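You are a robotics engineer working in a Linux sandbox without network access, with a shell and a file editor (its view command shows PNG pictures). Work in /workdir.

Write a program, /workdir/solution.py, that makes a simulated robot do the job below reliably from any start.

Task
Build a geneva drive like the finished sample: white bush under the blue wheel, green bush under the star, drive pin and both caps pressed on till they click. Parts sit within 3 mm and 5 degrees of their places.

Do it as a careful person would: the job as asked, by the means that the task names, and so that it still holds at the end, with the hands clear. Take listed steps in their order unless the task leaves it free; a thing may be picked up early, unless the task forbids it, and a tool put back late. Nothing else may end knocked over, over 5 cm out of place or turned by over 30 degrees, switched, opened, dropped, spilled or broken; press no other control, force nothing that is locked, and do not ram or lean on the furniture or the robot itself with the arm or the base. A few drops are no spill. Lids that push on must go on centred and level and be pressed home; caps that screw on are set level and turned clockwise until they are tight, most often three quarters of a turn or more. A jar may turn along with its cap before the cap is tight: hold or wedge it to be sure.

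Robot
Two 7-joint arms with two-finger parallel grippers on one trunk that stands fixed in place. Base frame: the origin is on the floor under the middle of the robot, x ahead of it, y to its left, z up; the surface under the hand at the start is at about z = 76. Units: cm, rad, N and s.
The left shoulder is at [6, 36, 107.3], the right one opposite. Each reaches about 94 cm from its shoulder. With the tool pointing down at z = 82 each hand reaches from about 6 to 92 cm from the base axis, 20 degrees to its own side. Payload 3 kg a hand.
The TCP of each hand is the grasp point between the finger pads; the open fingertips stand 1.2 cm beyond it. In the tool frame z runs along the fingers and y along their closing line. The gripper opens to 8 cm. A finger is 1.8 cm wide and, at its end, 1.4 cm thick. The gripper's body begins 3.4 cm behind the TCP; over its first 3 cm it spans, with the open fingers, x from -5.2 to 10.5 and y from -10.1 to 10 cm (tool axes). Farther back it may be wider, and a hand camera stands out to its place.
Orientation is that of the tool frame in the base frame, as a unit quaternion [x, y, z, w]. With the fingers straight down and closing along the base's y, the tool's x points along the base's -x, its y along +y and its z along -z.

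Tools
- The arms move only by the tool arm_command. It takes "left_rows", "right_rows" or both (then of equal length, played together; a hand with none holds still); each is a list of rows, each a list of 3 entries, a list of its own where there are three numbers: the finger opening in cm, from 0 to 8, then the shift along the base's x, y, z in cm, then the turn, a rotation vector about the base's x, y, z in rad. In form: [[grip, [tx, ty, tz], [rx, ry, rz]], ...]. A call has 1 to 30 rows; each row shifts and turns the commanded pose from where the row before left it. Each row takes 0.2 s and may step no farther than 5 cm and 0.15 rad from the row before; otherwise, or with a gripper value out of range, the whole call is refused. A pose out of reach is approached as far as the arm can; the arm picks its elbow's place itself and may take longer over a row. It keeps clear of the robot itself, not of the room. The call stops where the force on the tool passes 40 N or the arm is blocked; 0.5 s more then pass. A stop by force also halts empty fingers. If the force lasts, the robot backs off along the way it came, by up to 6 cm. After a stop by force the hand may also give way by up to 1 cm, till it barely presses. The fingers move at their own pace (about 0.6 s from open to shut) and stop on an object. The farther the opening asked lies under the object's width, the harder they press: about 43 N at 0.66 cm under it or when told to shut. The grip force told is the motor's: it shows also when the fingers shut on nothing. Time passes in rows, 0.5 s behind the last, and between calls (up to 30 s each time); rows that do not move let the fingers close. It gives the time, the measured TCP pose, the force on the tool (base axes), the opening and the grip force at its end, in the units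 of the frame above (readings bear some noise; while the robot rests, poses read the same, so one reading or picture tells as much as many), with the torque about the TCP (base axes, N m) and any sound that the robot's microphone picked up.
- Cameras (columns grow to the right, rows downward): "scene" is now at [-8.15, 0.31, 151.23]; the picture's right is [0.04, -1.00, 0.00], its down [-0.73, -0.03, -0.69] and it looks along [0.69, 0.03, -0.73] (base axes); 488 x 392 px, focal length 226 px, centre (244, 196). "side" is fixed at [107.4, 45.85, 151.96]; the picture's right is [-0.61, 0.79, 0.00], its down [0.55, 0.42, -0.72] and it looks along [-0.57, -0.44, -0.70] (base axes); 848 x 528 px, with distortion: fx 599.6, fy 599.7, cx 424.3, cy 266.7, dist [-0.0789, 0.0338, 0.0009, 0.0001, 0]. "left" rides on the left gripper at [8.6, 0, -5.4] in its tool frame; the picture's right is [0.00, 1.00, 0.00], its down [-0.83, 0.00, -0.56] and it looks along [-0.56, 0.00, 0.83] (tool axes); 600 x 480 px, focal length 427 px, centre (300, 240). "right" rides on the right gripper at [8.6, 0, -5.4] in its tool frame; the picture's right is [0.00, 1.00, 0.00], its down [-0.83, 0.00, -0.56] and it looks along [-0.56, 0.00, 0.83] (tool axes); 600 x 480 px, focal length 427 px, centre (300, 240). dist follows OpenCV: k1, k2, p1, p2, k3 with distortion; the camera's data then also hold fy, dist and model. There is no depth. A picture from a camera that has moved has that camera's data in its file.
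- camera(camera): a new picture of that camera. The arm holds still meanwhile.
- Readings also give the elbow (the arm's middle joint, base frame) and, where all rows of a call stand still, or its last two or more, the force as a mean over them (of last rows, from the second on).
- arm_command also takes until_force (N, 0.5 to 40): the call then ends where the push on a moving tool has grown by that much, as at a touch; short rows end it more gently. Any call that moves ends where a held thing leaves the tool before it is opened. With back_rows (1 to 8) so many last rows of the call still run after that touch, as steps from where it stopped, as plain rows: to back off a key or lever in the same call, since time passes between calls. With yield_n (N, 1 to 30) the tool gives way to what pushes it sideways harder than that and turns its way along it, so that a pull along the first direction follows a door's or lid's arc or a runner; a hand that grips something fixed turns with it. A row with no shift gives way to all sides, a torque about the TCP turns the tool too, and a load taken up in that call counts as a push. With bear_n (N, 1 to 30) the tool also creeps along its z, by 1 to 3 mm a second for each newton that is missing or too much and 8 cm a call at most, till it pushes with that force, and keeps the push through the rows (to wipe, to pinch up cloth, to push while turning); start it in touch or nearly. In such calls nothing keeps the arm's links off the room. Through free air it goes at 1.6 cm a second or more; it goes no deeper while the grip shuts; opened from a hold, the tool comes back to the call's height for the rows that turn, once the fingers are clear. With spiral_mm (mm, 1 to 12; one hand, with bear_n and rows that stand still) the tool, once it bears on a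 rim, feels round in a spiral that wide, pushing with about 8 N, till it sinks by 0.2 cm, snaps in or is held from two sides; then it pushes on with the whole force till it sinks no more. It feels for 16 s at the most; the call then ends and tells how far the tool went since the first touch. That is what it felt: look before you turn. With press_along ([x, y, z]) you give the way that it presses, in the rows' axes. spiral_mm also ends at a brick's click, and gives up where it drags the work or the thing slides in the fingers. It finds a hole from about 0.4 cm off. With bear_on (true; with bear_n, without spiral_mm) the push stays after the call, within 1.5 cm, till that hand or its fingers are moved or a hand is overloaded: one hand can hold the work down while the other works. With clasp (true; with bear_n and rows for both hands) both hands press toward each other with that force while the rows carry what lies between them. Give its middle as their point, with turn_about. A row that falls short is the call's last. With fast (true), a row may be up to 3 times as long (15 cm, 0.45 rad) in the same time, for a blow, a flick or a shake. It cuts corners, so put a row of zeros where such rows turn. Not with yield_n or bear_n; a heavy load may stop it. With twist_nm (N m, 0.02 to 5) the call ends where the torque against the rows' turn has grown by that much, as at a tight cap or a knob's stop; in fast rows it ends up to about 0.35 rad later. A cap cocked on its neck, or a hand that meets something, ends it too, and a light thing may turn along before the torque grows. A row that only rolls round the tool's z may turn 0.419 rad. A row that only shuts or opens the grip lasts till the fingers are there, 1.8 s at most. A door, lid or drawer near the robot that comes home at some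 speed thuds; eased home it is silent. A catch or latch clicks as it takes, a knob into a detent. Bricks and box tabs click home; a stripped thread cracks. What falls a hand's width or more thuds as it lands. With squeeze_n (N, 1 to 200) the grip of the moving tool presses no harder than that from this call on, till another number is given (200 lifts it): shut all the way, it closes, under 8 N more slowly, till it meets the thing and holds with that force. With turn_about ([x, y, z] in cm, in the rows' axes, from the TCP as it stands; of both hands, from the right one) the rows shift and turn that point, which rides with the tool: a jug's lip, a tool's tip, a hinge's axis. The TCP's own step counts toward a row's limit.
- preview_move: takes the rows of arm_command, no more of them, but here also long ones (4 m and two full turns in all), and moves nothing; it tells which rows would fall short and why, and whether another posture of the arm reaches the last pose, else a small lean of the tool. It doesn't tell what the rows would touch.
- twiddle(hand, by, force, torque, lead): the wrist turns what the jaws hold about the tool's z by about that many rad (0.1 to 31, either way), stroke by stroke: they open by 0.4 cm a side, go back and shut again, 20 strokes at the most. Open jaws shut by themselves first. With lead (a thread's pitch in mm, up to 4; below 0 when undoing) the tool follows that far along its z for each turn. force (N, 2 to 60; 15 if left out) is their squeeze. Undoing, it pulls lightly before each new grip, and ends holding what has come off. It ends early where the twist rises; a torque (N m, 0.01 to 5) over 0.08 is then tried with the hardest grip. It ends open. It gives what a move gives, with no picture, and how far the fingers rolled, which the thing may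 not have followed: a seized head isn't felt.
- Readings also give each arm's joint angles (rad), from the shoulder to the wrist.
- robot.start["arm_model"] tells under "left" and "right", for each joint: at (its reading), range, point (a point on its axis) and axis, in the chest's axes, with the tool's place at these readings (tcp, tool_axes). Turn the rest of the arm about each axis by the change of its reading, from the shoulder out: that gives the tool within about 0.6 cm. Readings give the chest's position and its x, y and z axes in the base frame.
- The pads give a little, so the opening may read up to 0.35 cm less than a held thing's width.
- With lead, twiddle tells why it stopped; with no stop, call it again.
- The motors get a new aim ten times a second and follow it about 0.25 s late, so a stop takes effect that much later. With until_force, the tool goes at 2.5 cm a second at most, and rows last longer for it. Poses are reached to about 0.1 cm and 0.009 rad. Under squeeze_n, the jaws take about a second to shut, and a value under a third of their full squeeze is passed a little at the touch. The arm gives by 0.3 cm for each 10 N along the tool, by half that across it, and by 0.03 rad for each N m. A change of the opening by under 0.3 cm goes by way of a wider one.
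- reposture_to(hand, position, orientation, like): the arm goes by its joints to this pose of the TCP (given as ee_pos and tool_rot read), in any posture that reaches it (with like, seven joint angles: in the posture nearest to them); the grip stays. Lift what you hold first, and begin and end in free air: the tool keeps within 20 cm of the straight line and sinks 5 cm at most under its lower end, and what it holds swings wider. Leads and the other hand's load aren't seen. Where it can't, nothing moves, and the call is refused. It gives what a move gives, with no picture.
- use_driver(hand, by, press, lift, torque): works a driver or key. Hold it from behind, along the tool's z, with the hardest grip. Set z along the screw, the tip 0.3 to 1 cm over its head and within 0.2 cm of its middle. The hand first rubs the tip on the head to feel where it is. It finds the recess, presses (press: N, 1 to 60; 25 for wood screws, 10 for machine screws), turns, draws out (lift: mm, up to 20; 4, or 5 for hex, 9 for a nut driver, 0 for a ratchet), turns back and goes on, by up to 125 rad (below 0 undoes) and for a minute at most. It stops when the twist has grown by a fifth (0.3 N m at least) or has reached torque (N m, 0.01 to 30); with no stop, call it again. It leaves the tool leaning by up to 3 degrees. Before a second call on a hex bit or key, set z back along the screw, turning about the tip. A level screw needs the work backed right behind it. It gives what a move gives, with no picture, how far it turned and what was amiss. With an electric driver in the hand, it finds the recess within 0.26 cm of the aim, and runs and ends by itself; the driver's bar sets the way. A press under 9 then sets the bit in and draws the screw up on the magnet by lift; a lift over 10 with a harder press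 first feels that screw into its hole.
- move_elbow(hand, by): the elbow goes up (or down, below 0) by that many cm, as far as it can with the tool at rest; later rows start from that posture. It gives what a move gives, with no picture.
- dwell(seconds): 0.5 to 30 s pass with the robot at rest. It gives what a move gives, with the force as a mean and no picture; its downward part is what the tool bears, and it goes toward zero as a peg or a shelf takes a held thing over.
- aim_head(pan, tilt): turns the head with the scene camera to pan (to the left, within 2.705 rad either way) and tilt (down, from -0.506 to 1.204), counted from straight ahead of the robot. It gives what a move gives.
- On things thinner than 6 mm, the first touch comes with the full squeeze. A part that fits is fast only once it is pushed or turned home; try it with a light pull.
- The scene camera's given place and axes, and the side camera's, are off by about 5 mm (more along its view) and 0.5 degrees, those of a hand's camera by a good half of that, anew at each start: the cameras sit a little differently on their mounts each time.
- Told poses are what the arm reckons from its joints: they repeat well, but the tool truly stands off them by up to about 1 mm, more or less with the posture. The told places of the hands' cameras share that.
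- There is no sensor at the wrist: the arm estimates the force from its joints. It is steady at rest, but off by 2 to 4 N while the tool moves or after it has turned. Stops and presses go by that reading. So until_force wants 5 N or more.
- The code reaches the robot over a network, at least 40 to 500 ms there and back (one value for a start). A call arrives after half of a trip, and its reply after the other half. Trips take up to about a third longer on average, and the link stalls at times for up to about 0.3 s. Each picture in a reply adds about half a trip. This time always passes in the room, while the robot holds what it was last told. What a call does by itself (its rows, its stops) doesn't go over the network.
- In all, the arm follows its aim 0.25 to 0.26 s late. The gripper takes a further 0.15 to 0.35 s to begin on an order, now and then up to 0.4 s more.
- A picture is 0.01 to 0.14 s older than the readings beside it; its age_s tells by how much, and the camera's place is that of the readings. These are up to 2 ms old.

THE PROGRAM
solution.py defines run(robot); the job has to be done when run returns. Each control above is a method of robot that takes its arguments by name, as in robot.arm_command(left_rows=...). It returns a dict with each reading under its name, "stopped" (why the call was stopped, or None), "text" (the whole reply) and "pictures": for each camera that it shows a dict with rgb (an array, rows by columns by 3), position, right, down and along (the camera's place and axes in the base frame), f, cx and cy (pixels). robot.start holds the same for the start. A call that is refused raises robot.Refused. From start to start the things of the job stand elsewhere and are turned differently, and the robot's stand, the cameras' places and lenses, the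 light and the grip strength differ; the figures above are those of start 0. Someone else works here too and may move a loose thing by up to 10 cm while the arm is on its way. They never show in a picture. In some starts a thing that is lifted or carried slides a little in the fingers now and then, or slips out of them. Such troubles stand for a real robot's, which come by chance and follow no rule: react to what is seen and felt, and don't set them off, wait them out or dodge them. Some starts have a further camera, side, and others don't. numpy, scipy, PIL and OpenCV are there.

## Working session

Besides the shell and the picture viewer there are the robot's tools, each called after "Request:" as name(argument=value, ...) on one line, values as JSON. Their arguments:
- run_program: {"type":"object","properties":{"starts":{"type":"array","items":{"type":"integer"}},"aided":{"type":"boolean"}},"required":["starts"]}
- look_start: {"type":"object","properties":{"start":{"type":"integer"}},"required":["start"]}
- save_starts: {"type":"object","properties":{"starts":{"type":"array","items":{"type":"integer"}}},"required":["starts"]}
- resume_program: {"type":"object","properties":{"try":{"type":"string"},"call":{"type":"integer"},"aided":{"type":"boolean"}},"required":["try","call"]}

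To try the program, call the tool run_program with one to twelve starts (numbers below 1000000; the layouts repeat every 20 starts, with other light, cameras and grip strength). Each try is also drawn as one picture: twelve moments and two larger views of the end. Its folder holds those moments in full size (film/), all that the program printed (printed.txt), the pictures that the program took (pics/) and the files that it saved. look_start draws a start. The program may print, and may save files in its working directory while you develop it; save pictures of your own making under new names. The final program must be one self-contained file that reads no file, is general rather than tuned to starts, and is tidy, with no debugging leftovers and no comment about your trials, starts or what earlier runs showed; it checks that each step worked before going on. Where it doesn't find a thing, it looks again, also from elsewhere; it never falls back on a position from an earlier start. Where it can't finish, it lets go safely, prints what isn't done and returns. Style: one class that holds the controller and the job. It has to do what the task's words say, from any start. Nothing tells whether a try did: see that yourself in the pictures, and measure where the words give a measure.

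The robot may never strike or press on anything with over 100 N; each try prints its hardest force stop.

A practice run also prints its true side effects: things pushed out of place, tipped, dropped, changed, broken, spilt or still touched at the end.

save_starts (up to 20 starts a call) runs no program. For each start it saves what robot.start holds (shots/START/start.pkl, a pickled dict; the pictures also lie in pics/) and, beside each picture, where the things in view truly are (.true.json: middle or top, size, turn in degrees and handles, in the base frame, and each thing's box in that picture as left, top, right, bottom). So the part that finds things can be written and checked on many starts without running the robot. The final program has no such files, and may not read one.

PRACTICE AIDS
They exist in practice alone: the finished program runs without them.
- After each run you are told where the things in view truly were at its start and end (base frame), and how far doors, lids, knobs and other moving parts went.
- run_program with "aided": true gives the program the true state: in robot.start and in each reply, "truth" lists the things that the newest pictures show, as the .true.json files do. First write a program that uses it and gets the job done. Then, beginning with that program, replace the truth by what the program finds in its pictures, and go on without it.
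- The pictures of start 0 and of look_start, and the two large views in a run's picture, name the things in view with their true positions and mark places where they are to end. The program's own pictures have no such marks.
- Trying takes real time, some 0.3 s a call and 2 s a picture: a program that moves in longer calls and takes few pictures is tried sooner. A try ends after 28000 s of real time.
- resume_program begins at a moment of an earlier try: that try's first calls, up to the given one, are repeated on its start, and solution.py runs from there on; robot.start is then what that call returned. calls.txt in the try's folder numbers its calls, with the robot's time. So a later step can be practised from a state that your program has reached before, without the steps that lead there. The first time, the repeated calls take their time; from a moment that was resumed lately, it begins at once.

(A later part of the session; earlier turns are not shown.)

```bash
cd /workdir/dev; ls; wc -l p*.py harness.py; cat p1_model.py p2_vision.py
```

```text
C.pkl
K.pkl
base.py
build.py
data.py
g1.py
g2.py
g3.py
g4.py
g5.py
geo.py
harness.py
kl.npy
kr.npy
lib.py
m.png
m2.png
m3.png
mont.py
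p1_model.py
p2_vision.py
p3_finding.py
p4_planning.py
p5_job.py
skel.py
t1.py
t2.py
t3.py
t4.py
t5.py
t6.py
t7.py
t8.py
x1.py
x2.py
  222 p1_model.py
  220 p2_vision.py
  163 p3_finding.py
  154 p4_planning.py
  516 p5_job.py
   66 harness.py
 1341 total
"""Builds the geneva drive: bushes, wheels, drive pin and caps, each found and checked by sight.

Lengths are in cm and angles in rad. A pose is a 4 x 4 matrix; a part's own frame has its origin
in the middle of its underside and z up its axis.
"""
from itertools import product
from types import SimpleNamespace as Record

import cv2
import numpy as np
from numpy.linalg import inv, norm
from scipy.spatial.transform import Rotation

# ---------------------------------------------------------------------------------- geometry

UP = np.array([0.0, 0.0, 1.0])
TURN = 2 * np.pi


def frame(at=(0, 0, 0), turn=(0, 0, 0)):
    """The pose with this origin and rotation vector."""
    pose = np.eye(4)
    pose[:3, :3] = cv2.Rodrigues(np.array(turn, float))[0]
    pose[:3, 3] = at
    return pose


def placed(pose, points):
    return np.asarray(points, float) @ pose[:3, :3].T + pose[:3, 3]


def shifted(pose, by):
    return frame(by) @ pose


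def turned(pose, turn, about):
    return frame(about, turn) @ frame(-np.asarray(about)) @ pose


def turn_between(start, end):
    return Rotation.from_matrix(end[:3, :3] @ start[:3, :3].T).as_rotvec()


def unit(vectors):
    return vectors / np.maximum(norm(vectors, axis=-1, keepdims=True), 1e-9)


def wrapped(angle, period=TURN):
    return (angle + period / 2) % period - period / 2


def tilt_of(pose):
    return np.arccos(np.clip(pose[2, 2], -1, 1))


def levelled(pose):
    """The pose after the shortest turn about its origin that sets its z upright."""
    axis = np.cross(pose[:3, 2], UP)
    return turned(pose, unit(axis if norm(axis) > 1e-6 else pose[:3, 0]) * tilt_of(pose), pose[:3, 3])


def yaw_of(pose):
    level = levelled(pose)
    return np.arctan2(level[1, 0], level[0, 0])


# ------------------------------------------------------------------------------------ shapes
# An outline is a function that gives the signed distance from it, negative inside. A slab is an
# outline drawn up through levels (height, inset), where the insets hold for the radii in bevel.
# A shape is a list of slabs.

SHAFT_GAP = 7.0
CRANK = 3.5


def disc(radius, bore=-9.0, at=(0, 0)):
    def outline(x, y):
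        out = np.hypot(x - at[0], y - at[1])
        return np.maximum(out - radius, bore - out)
    return outline


def rectangle(half_x, half_y, at=(0, 0)):
    return lambda x, y: np.maximum(abs(x - at[0]) - half_x, abs(y - at[1]) - half_y)


def crank_disc(x, y):
    return np.maximum(disc(4.5, 0.4)(x, y), 0.39 - np.hypot(x - CRANK, y))


def locking_disc(x, y):
    return np.maximum(disc(2.5, 0.4)(x, y), 6.2 - np.hypot(x - SHAFT_GAP, y))


def star_plate(x, y):
    out, angle = np.hypot(x, y), abs(wrapped(np.arctan2(y, x), TURN / 6))
    x, y = out * np.cos(angle), out * np.sin(angle)
    slot = np.hypot(np.minimum(x - 3.455, 0), y) - 0.425
    flank = np.hypot(x - SHAFT_GAP * np.cos(TURN / 12), y - SHAFT_GAP / 2) - 2.545
    return np.maximum(np.maximum(out - 6.07, 0.4 - out), -np.minimum(slot, flank))


def slab(outline, *levels, bevel=(0, 9), rounded=False, spacing=0.15, extent=7.0):
    def outward(xy):
        x, y = xy.T
        return unit(np.c_[outline(x + 0.01, y) - outline(x - 0.01, y),
                          outline(x, y + 0.01) - outline(x, y - 0.01)])

    def bevelled(x, y):
        return (np.hypot(x, y) >= bevel[0]) & (np.hypot(x, y) < bevel[1])

    grid = np.arange(-extent, extent, spacing / 4)
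    filled = (outline(*np.meshgrid(grid, grid)) < 0).astype(np.uint8)
    loops = cv2.findContours(filled, cv2.RETR_LIST, cv2.CHAIN_APPROX_NONE)[0]
    loops = [grid[loop[::4, 0]] for loop in loops]
    xy = np.vstack(loops)
    xy -= outward(xy) * outline(*xy.T)[:, None]
    ends = np.cumsum([len(loop) for loop in loops])
    following = np.concatenate([np.roll(run, -1) for run in np.split(np.arange(len(xy)), ends[:-1])])
    heights, insets = np.array([(level, 0) if np.isscalar(level) else level for level in levels]).T
    return Record(outline=outline, heights=heights, insets=insets, xy=xy, outward=outward(xy),
                  bevelled=bevelled, creased=bevelled(*xy.T) & (not rounded), following=following,
                  spacing=spacing, radius=norm(xy, axis=1).max())


def blocked(shape, points, rays):
    """Which of the rays from these points run into the shape."""
    hit = np.zeros(len(points), bool)
    climb = np.where(abs(rays[:, 2]) < 1e-6, 1e-6, rays[:, 2])[:, None]
    for layer in shape:
        span = np.sort((layer.heights[[0, -1]] - points[:, 2:]) / climb, axis=1)
        abreast = -(points * rays)[:, :2].sum(1, keepdims=True) / np.maximum(1 - climb ** 2, 1e-6)
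        across = layer.radius / np.sqrt(np.maximum(1 - climb ** 2, 1e-6))
        span = np.maximum(np.clip(span, abreast - across, abreast + across), 0)
        steps = span[:, :1] + np.diff(span) * np.linspace(0.1, 0.98, 12) ** 2
        x, y, z = (points[:, None] + steps[..., None] * rays[:, None]).T
        inset = layer.bevelled(x, y) * np.interp(z, layer.heights, layer.insets)
        inside = layer.outline(x, y) + inset < -0.008
        hit |= (inside & (z > layer.heights[0] + 0.003) & (z < layer.heights[-1] - 0.003)).any(0)
    return hit


def contour(shape, eye):
    """Points and tangents of the edges seen from eye, and which of them lie on the silhouette."""
    points, tangents = [], []
    for layer in shape:
        inward = -layer.outward * layer.bevelled(*layer.xy.T)[:, None]
        for height, inset in zip(layer.heights, layer.insets):
            sharp = layer.creased | (height in layer.heights[[0, -1]])
            points.append(np.c_[(layer.xy + inset * inward)[sharp], np.full(sharp.sum(), height)])
            tangents.append(np.c_[layer.outward[sharp, ::-1] * [-1, 1], np.zeros(sharp.sum())])
        facing = ((layer.xy - eye[:2]) * layer.outward).sum(1)
        wall = layer.heights[layer.insets == 0]
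        heights = np.arange(wall[0] + layer.spacing / 2, wall[-1], layer.spacing)
        for here in np.flatnonzero(facing * facing[layer.following] < 0):
            there = layer.following[here]
            share = facing[here] / (facing[here] - facing[there])
            xy = layer.xy[here] + share * (layer.xy[there] - layer.xy[here])
            points.append(np.c_[np.tile(xy, (len(heights), 1)), heights])
            tangents.append(np.tile(UP, (len(heights), 1)))
    points, tangents = np.vstack(points), np.vstack(tangents)
    rays = unit(eye - points)
    seen = ~blocked(shape, points, rays)
    return points[seen], tangents[seen], ~blocked(shape, points[seen], -rays[seen])


def bush(height):
    return [slab(disc(1.1, 0.4), (0, 0.06), 0.06, height - 0.06, (height, 0.06))]


WHITE_BUSH, GREEN_BUSH = bush(1.0), bush(2.0)
DRIVE_WHEEL = [slab(crank_disc, 0, 0.7, (0.8, 0.1), bevel=(2.9, 4.1)),
               slab(locking_disc, 0.8, 1.75, (1.9, 0.15), bevel=(2.3, 3), spacing=0.3),
               slab(disc(0.8, 0.4), 1.9, 2.86, (2.9, 0.04), bevel=(0.6, 2))]
STAR_WHEEL = [slab(star_plate, 0, 0.8, spacing=0.3),
              slab(disc(1.1, 0.4), 0.8, 1.84, (1.9, 0.06), bevel=(0.6, 2))]
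DRIVE_PIN = [slab(disc(0.36), 0, 2.2), slab(disc(0.84), 2.2, 4.25, (4.4, 0.14))]
SHAFT_CAP = [slab(disc(0.42), 0), slab(disc(0.89), 0.05, 1.38, (1.46, 0.07), rounded=True)]
PIN_REST = [slab(disc(1.9, 0.42), 0, 1.34, (1.4, 0.06))]

# The board's frame lies in the middle of its top, with the label toward -x.
BOARD_HALF, BOARD_THICKNESS, SHAFT_HEIGHT = (8.0, 11.0), 2.0, 5.0
WHEEL_SHAFT, STAR_SHAFT = (0.8, 4.5), (0.8, -2.5)
LABEL = rectangle(0.615, 4.742, (-7.122, 0))
BOARD_TOP = [slab(rectangle(*BOARD_HALF), 0, spacing=0.6, extent=12),
             slab(LABEL, 0.055, spacing=0.4, extent=12)]


def thing(name, shape, colour, symmetry=0.0, **details):
    """A loose thing. Its pose is None while it isn't known, and its symmetry 0 if it is round."""
    painted = [layer for layer in shape if layer.radius > 0.5]
    inner = np.vstack([np.c_[layer.xy - 0.3 * layer.outward, np.full(len(layer.xy), height)]
                       for layer in painted for height in layer.heights[[0, -1]] + [0.3, -0.2]])
    hull = np.vstack([np.c_[layer.xy, np.full(len(layer.xy), height)]
                      for layer in shape for height in layer.heights[[0, -1]]])
    radius, (bottom, top) = painted[0].radius, painted[0].heights[[0, -1]]
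    return Record(name=name, shape=shape, colour=colour, symmetry=symmetry, inner=inner, hull=hull,
                  radius=radius, height=shape[-1].heights[-1], middle=UP * (bottom + top) / 2,
                  width=2 * shape[-1].radius, pose=None, fitted=False, **details)


def parts_in_order():
    """The parts with their seats on the board.

    grip is the height on a part that the pads hold, and ledge the one that the fingertips stay
    above. A part engages at entry above its seat, and may be let go at one of drops above it.
    """
    def part(name, shape, colour, seat, grip, ledge, yaw=0.0, symmetry=0.0, entry=None, drops=(0,),
             clicks=False):
        return thing(name, shape, colour, symmetry, seat=frame(seat, UP * yaw), grip=grip, ledge=ledge,
                     entry=entry or SHAFT_HEIGHT - seat[2], drops=drops, clicks=clicks, clicked=False)

    pin_hole = (WHEEL_SHAFT[0], WHEEL_SHAFT[1] + CRANK)
    slides = (0.2, 0.6, 2.0, 3.5)
    return [
        part("white bush", WHITE_BUSH, "cream", (*WHEEL_SHAFT, 0.05), 0.6, 0.0, drops=slides),
        part("blue wheel", DRIVE_WHEEL, "blue", (*WHEEL_SHAFT, 1.05), 2.45, 1.9, TURN / 4, TURN),
        part("green bush", GREEN_BUSH, "green", (*STAR_SHAFT, 0.05), 1.2, 0.55, drops=slides),
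        part("star", STAR_WHEEL, "orange", (*STAR_SHAFT, 2.05), 1.45, 0.8, symmetry=TURN / 6),
        part("drive pin", DRIVE_PIN, "red", (*pin_hole, 1.2), 3.4, 2.25, entry=0.7, clicks=True),
        part("wheel's cap", SHAFT_CAP, "yellow", (*WHEEL_SHAFT, 4.06), 0.8, 0.05, clicks=True),
        part("star's cap", SHAFT_CAP, "yellow", (*STAR_SHAFT, 4.06), 0.8, 0.05, clicks=True)]


# ------------------------------------------------------------------------------------ vision
# A view is a hand camera's picture with the tool's pose and the camera's mount on the tool.

HUES = {"blue": (226, 16), "green": (135, 28), "orange": (13, 9), "red": (-1, 9), "yellow": (46, 9)}


def blurred(image, sigma):
    return cv2.GaussianBlur(image.astype(np.float32), (0, 0), sigma)


def edge_field(tone, least):
    """The edges' doubled directions, of length 1 where they are clear, and the picture's grain."""
    gx, gy = (cv2.Sobel(tone, -1, *order, scale=1 / 8) for order in ((1, 0), (0, 1)))
    xx, xy, yy = (gx * gx).mean(2), (gx * gy).mean(2), (gy * gy).mean(2)
    grain = max(least, 3 * float(np.sqrt(np.median(xx + yy))))
    return np.dstack([xx - yy, 2 * xy]) / (xx + yy + grain ** 2)[..., None], grain


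def colour_masks(rgb, scale):
    """A mask for each colour. Cream and slate are a little warmer and cooler than the table."""
    smooth = blurred(rgb, max(1.2, 0.07 * scale))
    pixels = smooth[::4, ::4].reshape(-1, 3)
    grey = pixels[(np.ptp(pixels, axis=1) < 0.3 * pixels.max(1)) & (pixels.max(1) < 250)]
    cast = grey.mean(0) / grey.mean() if len(grey) > 100 else np.ones(3, np.float32)
    hue, saturation, value = cv2.split(cv2.cvtColor(smooth / cast, cv2.COLOR_RGB2HSV))
    masks = {name: (abs(wrapped(hue - middle, 360)) < half)
             & (saturation > (0.15 if name == "green" else 0.3)) for name, (middle, half) in HUES.items()}
    pale = cv2.dilate(saturation, np.ones((5, 5))) < 0.25
    warmth = np.log((smooth[..., 0] + 25) / (smooth[..., 2] + 25))
    weight, window = pale * (value / 255) ** 4 + np.float32(1e-7), (int(9 * scale),) * 2
    warmth -= cv2.blur(warmth * weight, window) / cv2.blur(weight, window)
    masks.update(cream=pale & (warmth > 0.035), slate=pale & (warmth < -0.02))
    return {name: mask.astype(np.uint8) for name, mask in masks.items()}


def make_view(picture, tool, mount, opening, table):
    rgb = np.ascontiguousarray(picture["rgb"], np.uint8)
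    lens = np.array([[picture["f"], 0, picture["cx"]],
                     [0, picture.get("fy", picture["f"]), picture["cy"]], [0, 0, 1.0]])
    if picture.get("dist") is not None:
        rgb = cv2.undistort(rgb, lens, np.asarray(picture["dist"], float))
    view = Record(tool=tool, mount=mount, opening=opening, lens=lens, size=np.array(rgb.shape[1::-1]))
    view.scale = float(picture["f"] / (eye_of(view)[2] - table))
    view.tone = np.log(blurred(rgb, 0.8) + 25)
    view.grain = edge_field(view.tone, 0.012)[1]
    sigma = max(0.8, 0.05 * view.scale)
    view.edge_field = edge_field(np.log(blurred(rgb, sigma) + 25), 0.01 / sigma)[0]
    view.masks = colour_masks(rgb, view.scale)
    return view


def eye_of(view):
    return placed(view.tool, view.mount[:3, 3])


def pixels_of(view, points, camera=None):
    camera = view.tool @ view.mount if camera is None else camera
    seen = (np.asarray(points) - camera[:3, 3]) @ camera[:3, :3] @ view.lens.T
    return seen[..., :2] / np.maximum(seen[..., 2:], 0.1)


def ray_of(view, pixel):
    return unit((view.tool @ view.mount)[:3, :3] @ inv(view.lens) @ [*pixel, 1])


def point_at(view, pixel, height):
    eye, ray = eye_of(view), ray_of(view, pixel)
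    return eye + ray * (height - eye[2]) / min(ray[2], -0.05)


def in_sight(view, points, others=()):
    """Which points lie in the picture, and neither behind a finger nor behind other things."""
    pixels = pixels_of(view, points)
    framed = ((pixels > 3) & (pixels < view.size - 4)).all(-1)
    eye = view.mount[:3, 3]
    way = placed(inv(view.tool), points) - eye
    depth = np.minimum(way[..., :1], -1e-3)
    front, back = (eye + way * np.minimum((x - eye[0]) / depth, 1) for x in (0.9, -0.9))
    covered = ((way[..., 0] < 0.9 - eye[0]) & (front[..., 2] < 1.15)
               & (abs(back[..., 1]) > view.opening / 2 - 0.1)
               & (abs(front[..., 1]) < view.opening / 2 + np.where(front[..., 2] > -0.6, 1.6, 3.0)))
    for other in others:
        local = placed(inv(other.pose), np.vstack([points, eye_of(view)]))
        covered |= blocked(other.shape, local[:-1], unit(local[-1] - local[:-1]))
    return framed & ~covered


def sample(image, pixels):
    """The image's values at an array (a, b, 2) of pixels."""
    return cv2.remap(image, pixels.astype(np.float32), None, cv2.INTER_LINEAR,
                     borderMode=cv2.BORDER_REPLICATE)


def normals_of(view, points, tangents):
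    along = unit(pixels_of(view, points + 0.01 * tangents) - pixels_of(view, points))
    return along[:, ::-1] * [1, -1]


def trace(view, shape, pose, others=()):
    """The shape's visible edge points: in its own frame and in the picture."""
    own, tangents, silhouette = contour(shape, placed(inv(pose), eye_of(view)))
    points = placed(pose, own)
    seen = in_sight(view, points, others)
    return Record(own=own[seen], weights=np.where(silhouette[seen], 1, 0.4), share=seen.mean(),
                  pixels=pixels_of(view, points[seen]),
                  normals=normals_of(view, points[seen], tangents[seen] @ pose[:3, :3].T))


def edge_mark(view, edges, shifts=((0, 0),)):
    """For each shift of the edge points, how well the picture shows such edges (-1 to 1)."""
    x, y = edges.normals.T
    field = sample(view.edge_field, edges.pixels + np.array(shifts)[:, None])
    return np.average(field[..., 0] * (x * x - y * y) + field[..., 1] * 2 * x * y, 1, edges.weights)


def nearest_edges(view, pixels, normals, reach):
    """The picture's edges within reach along the normals, and which of them are real."""
    steps = np.arange(-reach - 1, reach + 1.1, 0.5)
    across = pixels[:, None] + steps[:, None] * normals[:, None]
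    beside = normals[:, None, ::-1] * [1, -1]
    profile = sum(sample(view.tone, across + side * beside) for side in (-1, 0, 1)) / 3
    slope = norm(profile[:, 2:] - profile[:, :-2], axis=2) / np.sqrt(3)
    before, peak, after, steps = slope[:, :-2], slope[:, 1:-1], slope[:, 2:], steps[2:-2]
    merit = np.sqrt(peak) * (peak >= np.maximum(before, after)) * np.exp(-0.5 * (steps / reach) ** 2)
    best = np.arange(len(pixels)), merit.argmax(1)
    bend = np.minimum(before[best] - 2 * peak[best] + after[best], -1e-9)
    offset = steps[best[1]] + np.clip(0.25 * (before[best] - after[best]) / bend, -0.5, 0.5)
    return pixels + offset[:, None] * normals, (merit[best] > 0) & (peak[best] > 0.8 * view.grain)


def solve(misfit, guess, weights, spread, scale):
    """Robust least squares on pixel misfits, with the unknowns held toward zero by spread."""
    guess, stiffness = np.array(guess, float), np.diag(1 / np.square(spread))
    for _ in range(3):
        error = misfit(guess)
        slopes = np.array([misfit(guess + step) - error for step in 1e-5 * np.eye(len(guess))]) / 1e-5
        weighted = slopes * weights / (1 + (error / scale) ** 2)
        guess -= np.linalg.solve(weighted @ slopes.T + stiffness, weighted @ error + stiffness @ guess)
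    return guess


def refine(views, shape, pose, spread, reaches=(5, 3, 2, 2), others=(), pivot=(0, 0, 0)):
    """Fits a pose to the edges. spread is how far it may shift and turn along the base's axes."""
    about = placed(pose, pivot)

    def moved(change):
        return shifted(turned(pose, change[3:], about), change[:3])

    def misfit(change):
        now = moved(change)
        return np.concatenate([((pixels_of(view, placed(now, own)) - found) * normals).sum(1)
                               for view, own, found, normals in matches])

    change = np.zeros(6)
    for reach in reaches:
        matches, weights = [], []
        for view in views:
            edges = trace(view, shape, moved(change), others)
            if len(edges.own) > 10:
                found, real = nearest_edges(view, edges.pixels, edges.normals, reach)
                matches.append((view, edges.own[real], found[real], edges.normals[real]))
                weights.append(edges.weights[real] * 60 / max(60, len(real)))
        if matches:
            change = solve(misfit, change, np.concatenate(weights), spread, max(0.7, reach / 3))
    return moved(change)


def finger_edges(opening):
    """Points and tangents on each finger: its tip's edge and the seam between pad and steel."""
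    tip = [(0.9, opening / 2 + y, 0.98, 0, 1, 0) for y in np.linspace(0.3, 0.85, 8)]
    seam = [(0.9, opening / 2 + 0.952, z, 0, 0, 1) for z in np.linspace(-0.4, 0.7, 8)]
    edges = np.array(tip + seam)
    return np.hsplit(np.vstack([edges, edges * [1, -1, 1, 1, 1, 1]]), 2)


def calibrate(views, board):
    """Fits one hand camera's mount (in place) and the board's pose to views from all round it.

    Gives the board's pose and the median misfit in pixels.
    """
    mount = views[0].mount
    nominal = mount.copy()
    spread = [0.4, 0.4, 0.6, 0.01, 0.01, 0.01, 1, 1, 1, 0.002, 0.002, 0.05]

    def unpack(change):
        return nominal @ frame(change[:3], change[3:6]), board @ frame(change[6:9], change[9:])

    def misfit(change):
        new_mount, new_board = unpack(change)
        return np.concatenate([
            ((pixels_of(view, placed(new_board if on_board else view.tool, own), view.tool @ new_mount)
              - found) * normals).sum(1) for view, on_board, own, found, normals in matches])

    def match(view, on_board, own, pixels, normals, reach, weight):
        if len(own):
            found, real = nearest_edges(view, pixels, normals, reach)
            matches.append((view, on_board, own[real], found[real], normals[real]))
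            weights.append(np.full(real.sum(), weight))

    change = np.zeros(12)
    for reach in (40, 20, 10, 5, 3, 2, 2):
        matches, weights = [], []
        pose = unpack(change)[1]
        for view in views:
            edges = trace(view, BOARD_TOP if reach <= 5 else BOARD_TOP[:1], pose)
            eye = placed(inv(pose), eye_of(view))
            on_rim = abs(edges.own[:, :2]) > np.array(BOARD_HALF) - 0.01
            far_side = ((edges.own - eye)[:, :2] * np.sign(edges.own[:, :2]) * on_rim).sum(1) > 0
            use = far_side | (reach <= 5)
            match(view, True, edges.own[use], edges.pixels[use], edges.normals[use], reach, 0.2)
            if reach <= 3:
                own, tangents = finger_edges(view.opening)
                points = placed(view.tool, own)
                normals = normals_of(view, points, tangents @ view.tool[:3, :3].T)
                match(view, False, own, pixels_of(view, points), normals, 2 * reach, 3.0)
        change = solve(misfit, change, np.concatenate(weights), spread, max(1, reach / 3))
        mount[:] = unpack(change)[0]
    return levelled(unpack(change)[1]), np.median(abs(misfit(change)))
```

```bash
cd /workdir/dev; cat p3_finding.py p4_planning.py
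```

```text
# ----------------------------------------------------------------------------------- finding

RECOGNISED = 0.5


def best_of(marked):
    return max(marked, key=lambda pair: pair[0])


def find_board(view, near, reach, built):
    """The pose of a board within reach of near, with both wheels on it or not; else None."""
    cell = 0.4
    steps = np.arange(-110, 111) * cell
    points = np.dstack([*np.meshgrid(steps, steps), np.zeros((len(steps),) * 2)]) + near
    pixels, seen = pixels_of(view, points), in_sight(view, points)
    field = edge_field(blurred(sample(view.tone, pixels), 0.8), 0.02)[0] * seen[..., None]
    orange, blue = (cv2.blur(sample(view.masks[colour], pixels).astype(np.float32), (31, 31))
                    for colour in ("orange", "blue"))
    allowed = (orange > 0.1) & (blue > 0.01) if built else orange < 0.1
    allowed &= norm(points - near, axis=2) < reach

    def best_at(yaw):
        stencil = np.zeros((81, 81, 2), np.float32)
        turn = frame(turn=UP * yaw)[:2, :2].T
        for layer in BOARD_TOP:
            column, row = np.round(layer.xy @ turn / cell + 40).astype(int).T
            x, y = (layer.outward @ turn).T
            stencil[row, column] = np.c_[x * x - y * y, 2 * x * y]
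        merit = allowed * sum(cv2.filter2D(field[..., i], -1, stencil[..., i]) for i in (0, 1))
        return merit.max(), frame(points.reshape(-1, 3)[merit.argmax()], UP * yaw)

    def refined(pose):
        pose = refine([view], BOARD_TOP, pose, [1, 1, 1, 1e-4, 1e-4, 0.05], (6, 4, 3, 2))
        edges = trace(view, BOARD_TOP, pose)
        return edge_mark(view, edges)[0] * edges.share if edges.share > 0.6 else 0, pose

    rough = best_of(best_at(yaw) for yaw in np.arange(120) * TURN / 120)[1]
    mark, pose = best_of(refined(rough @ frame((x, 0, 0), UP * yaw))
                         for x in (0, -0.7, 0.7) for yaw in (0, TURN / 2))
    return pose if mark > (0.5 if built else 0.65) else None


def patches(view, item):
    """The middles of the patches of the thing's colour and about its size, the largest first."""
    brush = cv2.getStructuringElement(cv2.MORPH_ELLIPSE, (int(0.2 * view.scale) * 2 + 1,) * 2)
    mask = cv2.morphologyEx(view.masks[item.colour], cv2.MORPH_OPEN, brush)
    _, _, stats, middles = cv2.connectedComponentsWithStats(mask)
    sizes = stats[1:, cv2.CC_STAT_AREA] / (item.radius * view.scale) ** 2
    return [middles[1 + i] for i in np.argsort(-sizes) if 0.3 < sizes[i] < 14]


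def likeness(views, item, pose, others=()):
    """How well the edges and colours bear out that the thing has this pose (0 to 1)."""
    marks = []
    for view in views:
        edges = trace(view, item.shape, pose, others)
        inner = placed(pose, item.inner)
        inner = inner[in_sight(view, inner, others)]
        if edges.share > 0.3 and len(inner):
            coloured = sample(view.masks[item.colour], pixels_of(view, inner)[None]).mean()
            marks.append(edge_mark(view, edges)[0] * min(1, 0.4 + 2 * coloured))
    return np.mean(marks) if marks else 0.0


def likeliest(views, item, poses, others=()):
    """The one of the poses whose edges the views show best."""
    def mark(pose):
        traces = [(view, trace(view, item.shape, pose, others)) for view in views]
        return sum(edge_mark(view, edges)[0] for view, edges in traces if len(edges.own) > 10)
    return max(poses, key=mark)


def flipped(item, pose):
    return pose @ frame(UP * item.height, (TURN / 2, 0, 0))


def slid_to_fit(view, item, pose, reach):
    """The best edge mark within reach of the pose on its level, and the pose that has it."""
    edges = trace(view, item.shape, pose)
    if edges.share < 0.3:
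        return 0.0, pose
    steps = np.arange(-reach, reach + 0.01, 0.1) * view.scale
    shifts = np.array(list(product(steps, steps)))
    marks = edge_mark(view, edges, shifts)
    middle = placed(pose, item.middle)
    found = point_at(view, pixels_of(view, middle) + shifts[marks.argmax()], middle[2])
    return marks.max(), shifted(pose, found - middle)


def spun_to_fit(view, item, pose, reach=0.1):
    """The best mark and pose among the turns of a wheel about its own axis."""
    return best_of(slid_to_fit(view, item, pose @ frame(turn=UP * spin), reach)
                   for spin in np.arange(0, item.symmetry, 0.06))


def find_standing(view, item, level, others=()):
    """The poses in which such a thing is seen to stand upright on this level."""
    spread = [0.5, 0.5, 0.01, 1e-4, 1e-4, 0.1 if item.symmetry else 1e-4]
    guesses = [frame(point_at(view, pixel, level + item.middle[2]) - item.middle)
               for pixel in patches(view, item)[:12]]
    if item.pose is not None:
        guesses.insert(0, frame([*item.pose[:2, 3], level]))
    found = []
    for pose in guesses:
        if any(norm(pose[:2, 3] - known[:2, 3]) < 1.5 * item.radius for known in found):
            continue
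        if item.symmetry:
            pose = best_of(slid_to_fit(view, item, pose @ frame(turn=UP * spin), 1.5)
                           for spin in np.arange(10) * item.symmetry / 10)[1]
            pose = spun_to_fit(view, item, refine([view], item.shape, pose, spread, (4, 2)))[1]
        else:
            pose = slid_to_fit(view, item, pose, 0.9)[1]
        pose = refine([view], item.shape, pose, spread, (3, 2, 2), others)
        if likeness([view], item, pose, others) > RECOGNISED:
            found.append(pose)
    return found


def attitudes(item):
    """Ways in which a fallen thing may lie: wheels lean, and small parts may be any way up."""
    step, most = (0.2, 0.85) if item.symmetry else (TURN / 16, 3.2)
    for tilt in np.arange(0, most, step):
        for way in np.linspace(0, TURN, max(1, round(TURN * np.sin(tilt) / step)), endpoint=False):
            yield frame(turn=tilt * np.array([np.cos(way), np.sin(way), 0]))


def crossing(views, points):
    """The point nearest to the lines of sight, one from each view to its point."""
    rays = [unit(point - eye_of(view)) for view, point in zip(views, points)]
    across = [1.001 * np.eye(3) - np.outer(ray, ray) for ray in rays]
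    return np.linalg.solve(sum(across), sum(weight @ point for weight, point in zip(across, points)))


def find_fallen(views, item, table, others):
    """The pose of a thing that may lie anyhow and on anything, from views round it; else None."""
    clouds = [blurred(view.masks[item.colour], 0.5 * min(item.radius, 2) * view.scale) for view in views]
    middles = []
    for view in views:
        for pixel in patches(view, item)[:4]:
            line = np.array([point_at(view, pixel, table + height) for height in np.arange(0.4, 8, 0.2)])
            agreement = sum(sample(cloud, pixels_of(each, line)[None])[0]
                            for cloud, each in zip(clouds, views))
            middles.append((agreement.max(), line[agreement.argmax()]))

    tried = [placed(other.pose, other.middle) for other in others if other.shape is item.shape]
    found = [(RECOGNISED, None)]
    for agreement, middle in sorted(middles, key=lambda pair: -pair[0]):
        if agreement < 0.8 or any(norm(middle - old) < 1.2 * item.radius for old in tried):
            continue
        tried.append(middle)
        guesses = []
        for attitude in attitudes(item):
            pose = frame(middle) @ attitude @ frame(-item.middle)
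            marks, poses = zip(*(slid_to_fit(view, item, pose, 0.6) for view in views))
            centre = crossing(views, [placed(each, item.middle) for each in poses])
            guesses.append((sum(marks), shifted(pose, centre - middle)))
        for _, pose in sorted(guesses, key=lambda pair: -pair[0])[:6]:
            pose = refine(views, item.shape, pose, [1, 1, 1, 0.3, 0.3, 0.3], (8, 5, 3, 2, 2), others,
                          item.middle)
            found.append((likeness(views, item, pose, others), pose))
    return best_of(found)[1]


# ---------------------------------------------------------------------------------- planning
# A solid is (pose, half sizes, radius, bottom, top): a rectangle, grown by radius and drawn up.

SIDE = {"left": 1, "right": -1}
DOWN = frame(turn=(0, np.pi, 0))
STRETCH = 70.6
IMPOSSIBLE = 100.0


def shoulder_of(hand):
    return np.array([6, 36 * SIDE[hand], 107.3])


def bearing(hand, point):
    x, y, _ = point - shoulder_of(hand)
    return np.arctan2(y, x)


def posture(hand, tool):
    """The wrist's place, its distance from the shoulder, and the angles of its last two joints."""
    along = tool[:3, 2]
    knuckle = tool[:3, 3] - 20.7 * along - shoulder_of(hand)
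    outward = unit(knuckle - (knuckle @ along) * along)
    wrist = knuckle - 8.8 * outward
    stretch = norm(wrist)
    forearm = np.arccos(min(1, (39.3 ** 2 + stretch ** 2 - 32.7 ** 2) / (2 * 39.3 * stretch))) + 0.21
    roll = SIDE[hand] * np.arctan2(np.cross(outward, tool[:3, 0]) @ along, -outward @ tool[:3, 0])
    return Record(wrist=shoulder_of(hand) + wrist, stretch=stretch, roll=wrapped(roll + TURN / 8),
                  bend=np.arctan2(wrist @ outward, wrist @ along) - forearm)


def block(*spans, spacing=1.0):
    """Points on the faces of a box."""
    steps = [np.linspace(low, high, int(np.ceil((high - low) / spacing)) + 1) for low, high in spans]
    points = np.array(list(product(*steps)))
    return points[((points == points.min(0)) | (points == points.max(0))).any(1)]


HAND_BODY = np.vstack([block((-2.1, 2.1), (-10.2, 10.2), (-6, -3.4)),
                       block((-3.1, 3.1), (-10.3, 10.3), (-11, -7), spacing=2),
                       block((-5.3, -2), (-1.9, 1.9), (-7.5, -3.4)),
                       block((6.6, 10.6), (-2.2, 2.2), (-7.5, -3.4)),
                       block((-4.5, 4.5), (-4.5, 4.5), (-26, -13), spacing=3)])
FINGER = np.vstack([block((-0.9, 0.9), (0, 1.4), (-0.7, 1.2), spacing=0.5),
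                    block((-1.05, 1.05), (0.6, 2.6), (-3.4, -2))])


def hand_points(opening):
    finger = FINGER + [0, opening / 2, 0]
    return np.vstack([HAND_BODY, finger, finger * [1, -1, 1]])


def solids_of(item):
    return [(item.pose, (0, 0), layer.radius, *layer.heights[[0, -1]]) for layer in item.shape]


def gaps_to(solids, points):
    """The least distance of the points from each solid."""
    gaps = []
    for pose, half, radius, bottom, top in solids:
        local = (points - pose[:3, 3]) @ pose[:3, :3]
        out = np.hypot(*np.maximum(abs(local[:, :2]) - half, 0).T) - radius
        gaps.append(np.maximum(out, np.maximum(local[:, 2] - top, bottom - local[:, 2])).min())
    return np.array(gaps)


def effort(hand, tool, opening, solids):
    """How awkward a tool pose is for the arm and how cramped; IMPOSSIBLE if it can't be taken."""
    arm, lean = posture(hand, tool), tilt_of(tool @ DOWN)
    if lean > 1.2 or not 28 < arm.stretch < STRETCH or abs(arm.roll) > 2.5 or not -0.35 < arm.bend < 2.8:
        return IMPOSSIBLE
    gaps = gaps_to(solids, np.vstack([placed(tool, hand_points(opening)), arm.wrist - 7.5 * UP]))
    if gaps.min() < 0.1:
        return IMPOSSIBLE
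    return (3 * (np.maximum(0, 1 - gaps) ** 2).sum() + 2 * lean + 0.3 * max(0, arm.stretch - 67)
            + 0.1 * abs(arm.roll - 0.5) + 2 * max(0, 0.3 - arm.bend))


def deepest(part, grasp, poses, margin):
    """The grasp pushed on till the fingertips are margin above what is under them at these poses."""
    beyond = 1.2
    for pose in poses:
        if tilt_of(pose) < 1.0:
            upward, room = UP, part.grip - part.ledge
        else:
            upward = pose[2, :3]
            room = ((grasp[:3, 3] - part.hull) @ upward).max()
        across, _, along = abs(upward @ grasp[:3, :3])
        beyond = min(beyond, (room - margin - 0.9 * across) / max(along, 0.01))
    return grasp @ frame(UP * (beyond - 1.2)) if beyond > -0.15 else None


def grasp_families(part, pose, by_ends):
    """The tool's poses on the part, each to be spun about the part's axis, with the width held."""
    if by_ends:
        return [(frame(UP * part.height / 2, (TURN / 4, 0, 0)) @ frame((aside, 0, 0), UP * roll), part.height)
                for aside in (0, 0.45, -0.45) for roll in (0, TURN / 2)]
    count = 4 if part.symmetry or tilt_of(pose) < 0.02 else 30
    return [(frame(UP * part.grip, (0, lean, 0)) @ DOWN, part.width)
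            for lean in np.arange(-count, count + 1) * 0.1]


def transfers(part, pose, goal, drops, solids, margin=0.15, by_ends=False):
    """Ways to carry the part from pose to goal, or to a turn of goal that looks the same."""
    steps = np.arange(36) * TURN / 36
    spins = [frame(turn=UP * (np.arctan2(pose[2, 1], pose[2, 0]) + step)) for step in steps]
    turns = np.arange(0, TURN - 0.01, part.symmetry) if part.symmetry else steps
    ends = [goal @ frame(turn=UP * turn) for turn in turns]
    rests = [pose, goal] if tilt_of(goal) < 1.0 else [pose]
    ways = []
    for family, width in grasp_families(part, pose, by_ends):
        grasps = [deepest(part, spin @ family, rests, margin) for spin in spins
                  if (pose @ spin @ family)[2, 2] < -0.35]
        for hand in SIDE:
            picks = sorted(((effort(hand, pose @ grasp, width + 1.2, solids), grasp)
                            for grasp in grasps if grasp is not None), key=lambda pair: pair[0])
            options = [Record(hand=hand, grasp=grasp, width=width, start=pose, goal=end, drop=drop,
                              cost=cost + drop + effort(hand, shifted(end, UP * drop) @ grasp, width + 0.7, solids))
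                       for cost, grasp in (picks if part.symmetry else picks[:1]) if cost < IMPOSSIBLE
                       for end, drop in product(ends, drops)]
            ways += sorted(options, key=lambda way: way.cost)[:1]
    return sorted((way for way in ways if way.cost < IMPOSSIBLE), key=lambda way: way.cost)


def resting(part, spot, turn):
    """The part's pose after this turn from upright, with its lowest point level with spot."""
    pose = frame(spot, turn) @ frame(-part.middle)
    return shifted(pose, UP * (spot[2] - placed(pose, part.hull)[:, 2].min()))


def sweep(hand, start, end):
    """Poses from start to end, turning the way round that the wrist allows."""
    def state(tool):
        pose = tool @ DOWN
        middle = bearing(hand, tool[:3, 3]) - SIDE[hand] * TURN / 8
        return np.r_[tool[:3, 3], turn_between(levelled(pose), pose), middle + wrapped(yaw_of(pose) - middle)]

    first, last = state(start), state(end)
    count = int(max(norm((last - first)[:3]) / 2.4, norm((last - first)[3:]) / 0.13)) + 2
    return [frame(now[:3], now[3:6]) @ frame(turn=UP * now[6]) @ DOWN
            for now in np.linspace(first, last, count)]


def viewpoint(hand, target, distance, yaw, pitch):
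    """The tool pose from which the hand's camera sees target, drawn in to where the arm reaches."""
    tool = frame(target, UP * yaw) @ frame(turn=(0, pitch, 0)) @ DOWN
    tool = tool @ frame(distance * np.array([0.56, 0, -0.83]) - [8.6, 0, -5.4])
    inward = -frame(turn=UP * bearing(hand, target))[:3, 0]
    for _ in range(60):
        if posture(hand, tool).stretch > STRETCH:
            tool = shifted(tool, 0.5 * inward)
    return tool
```

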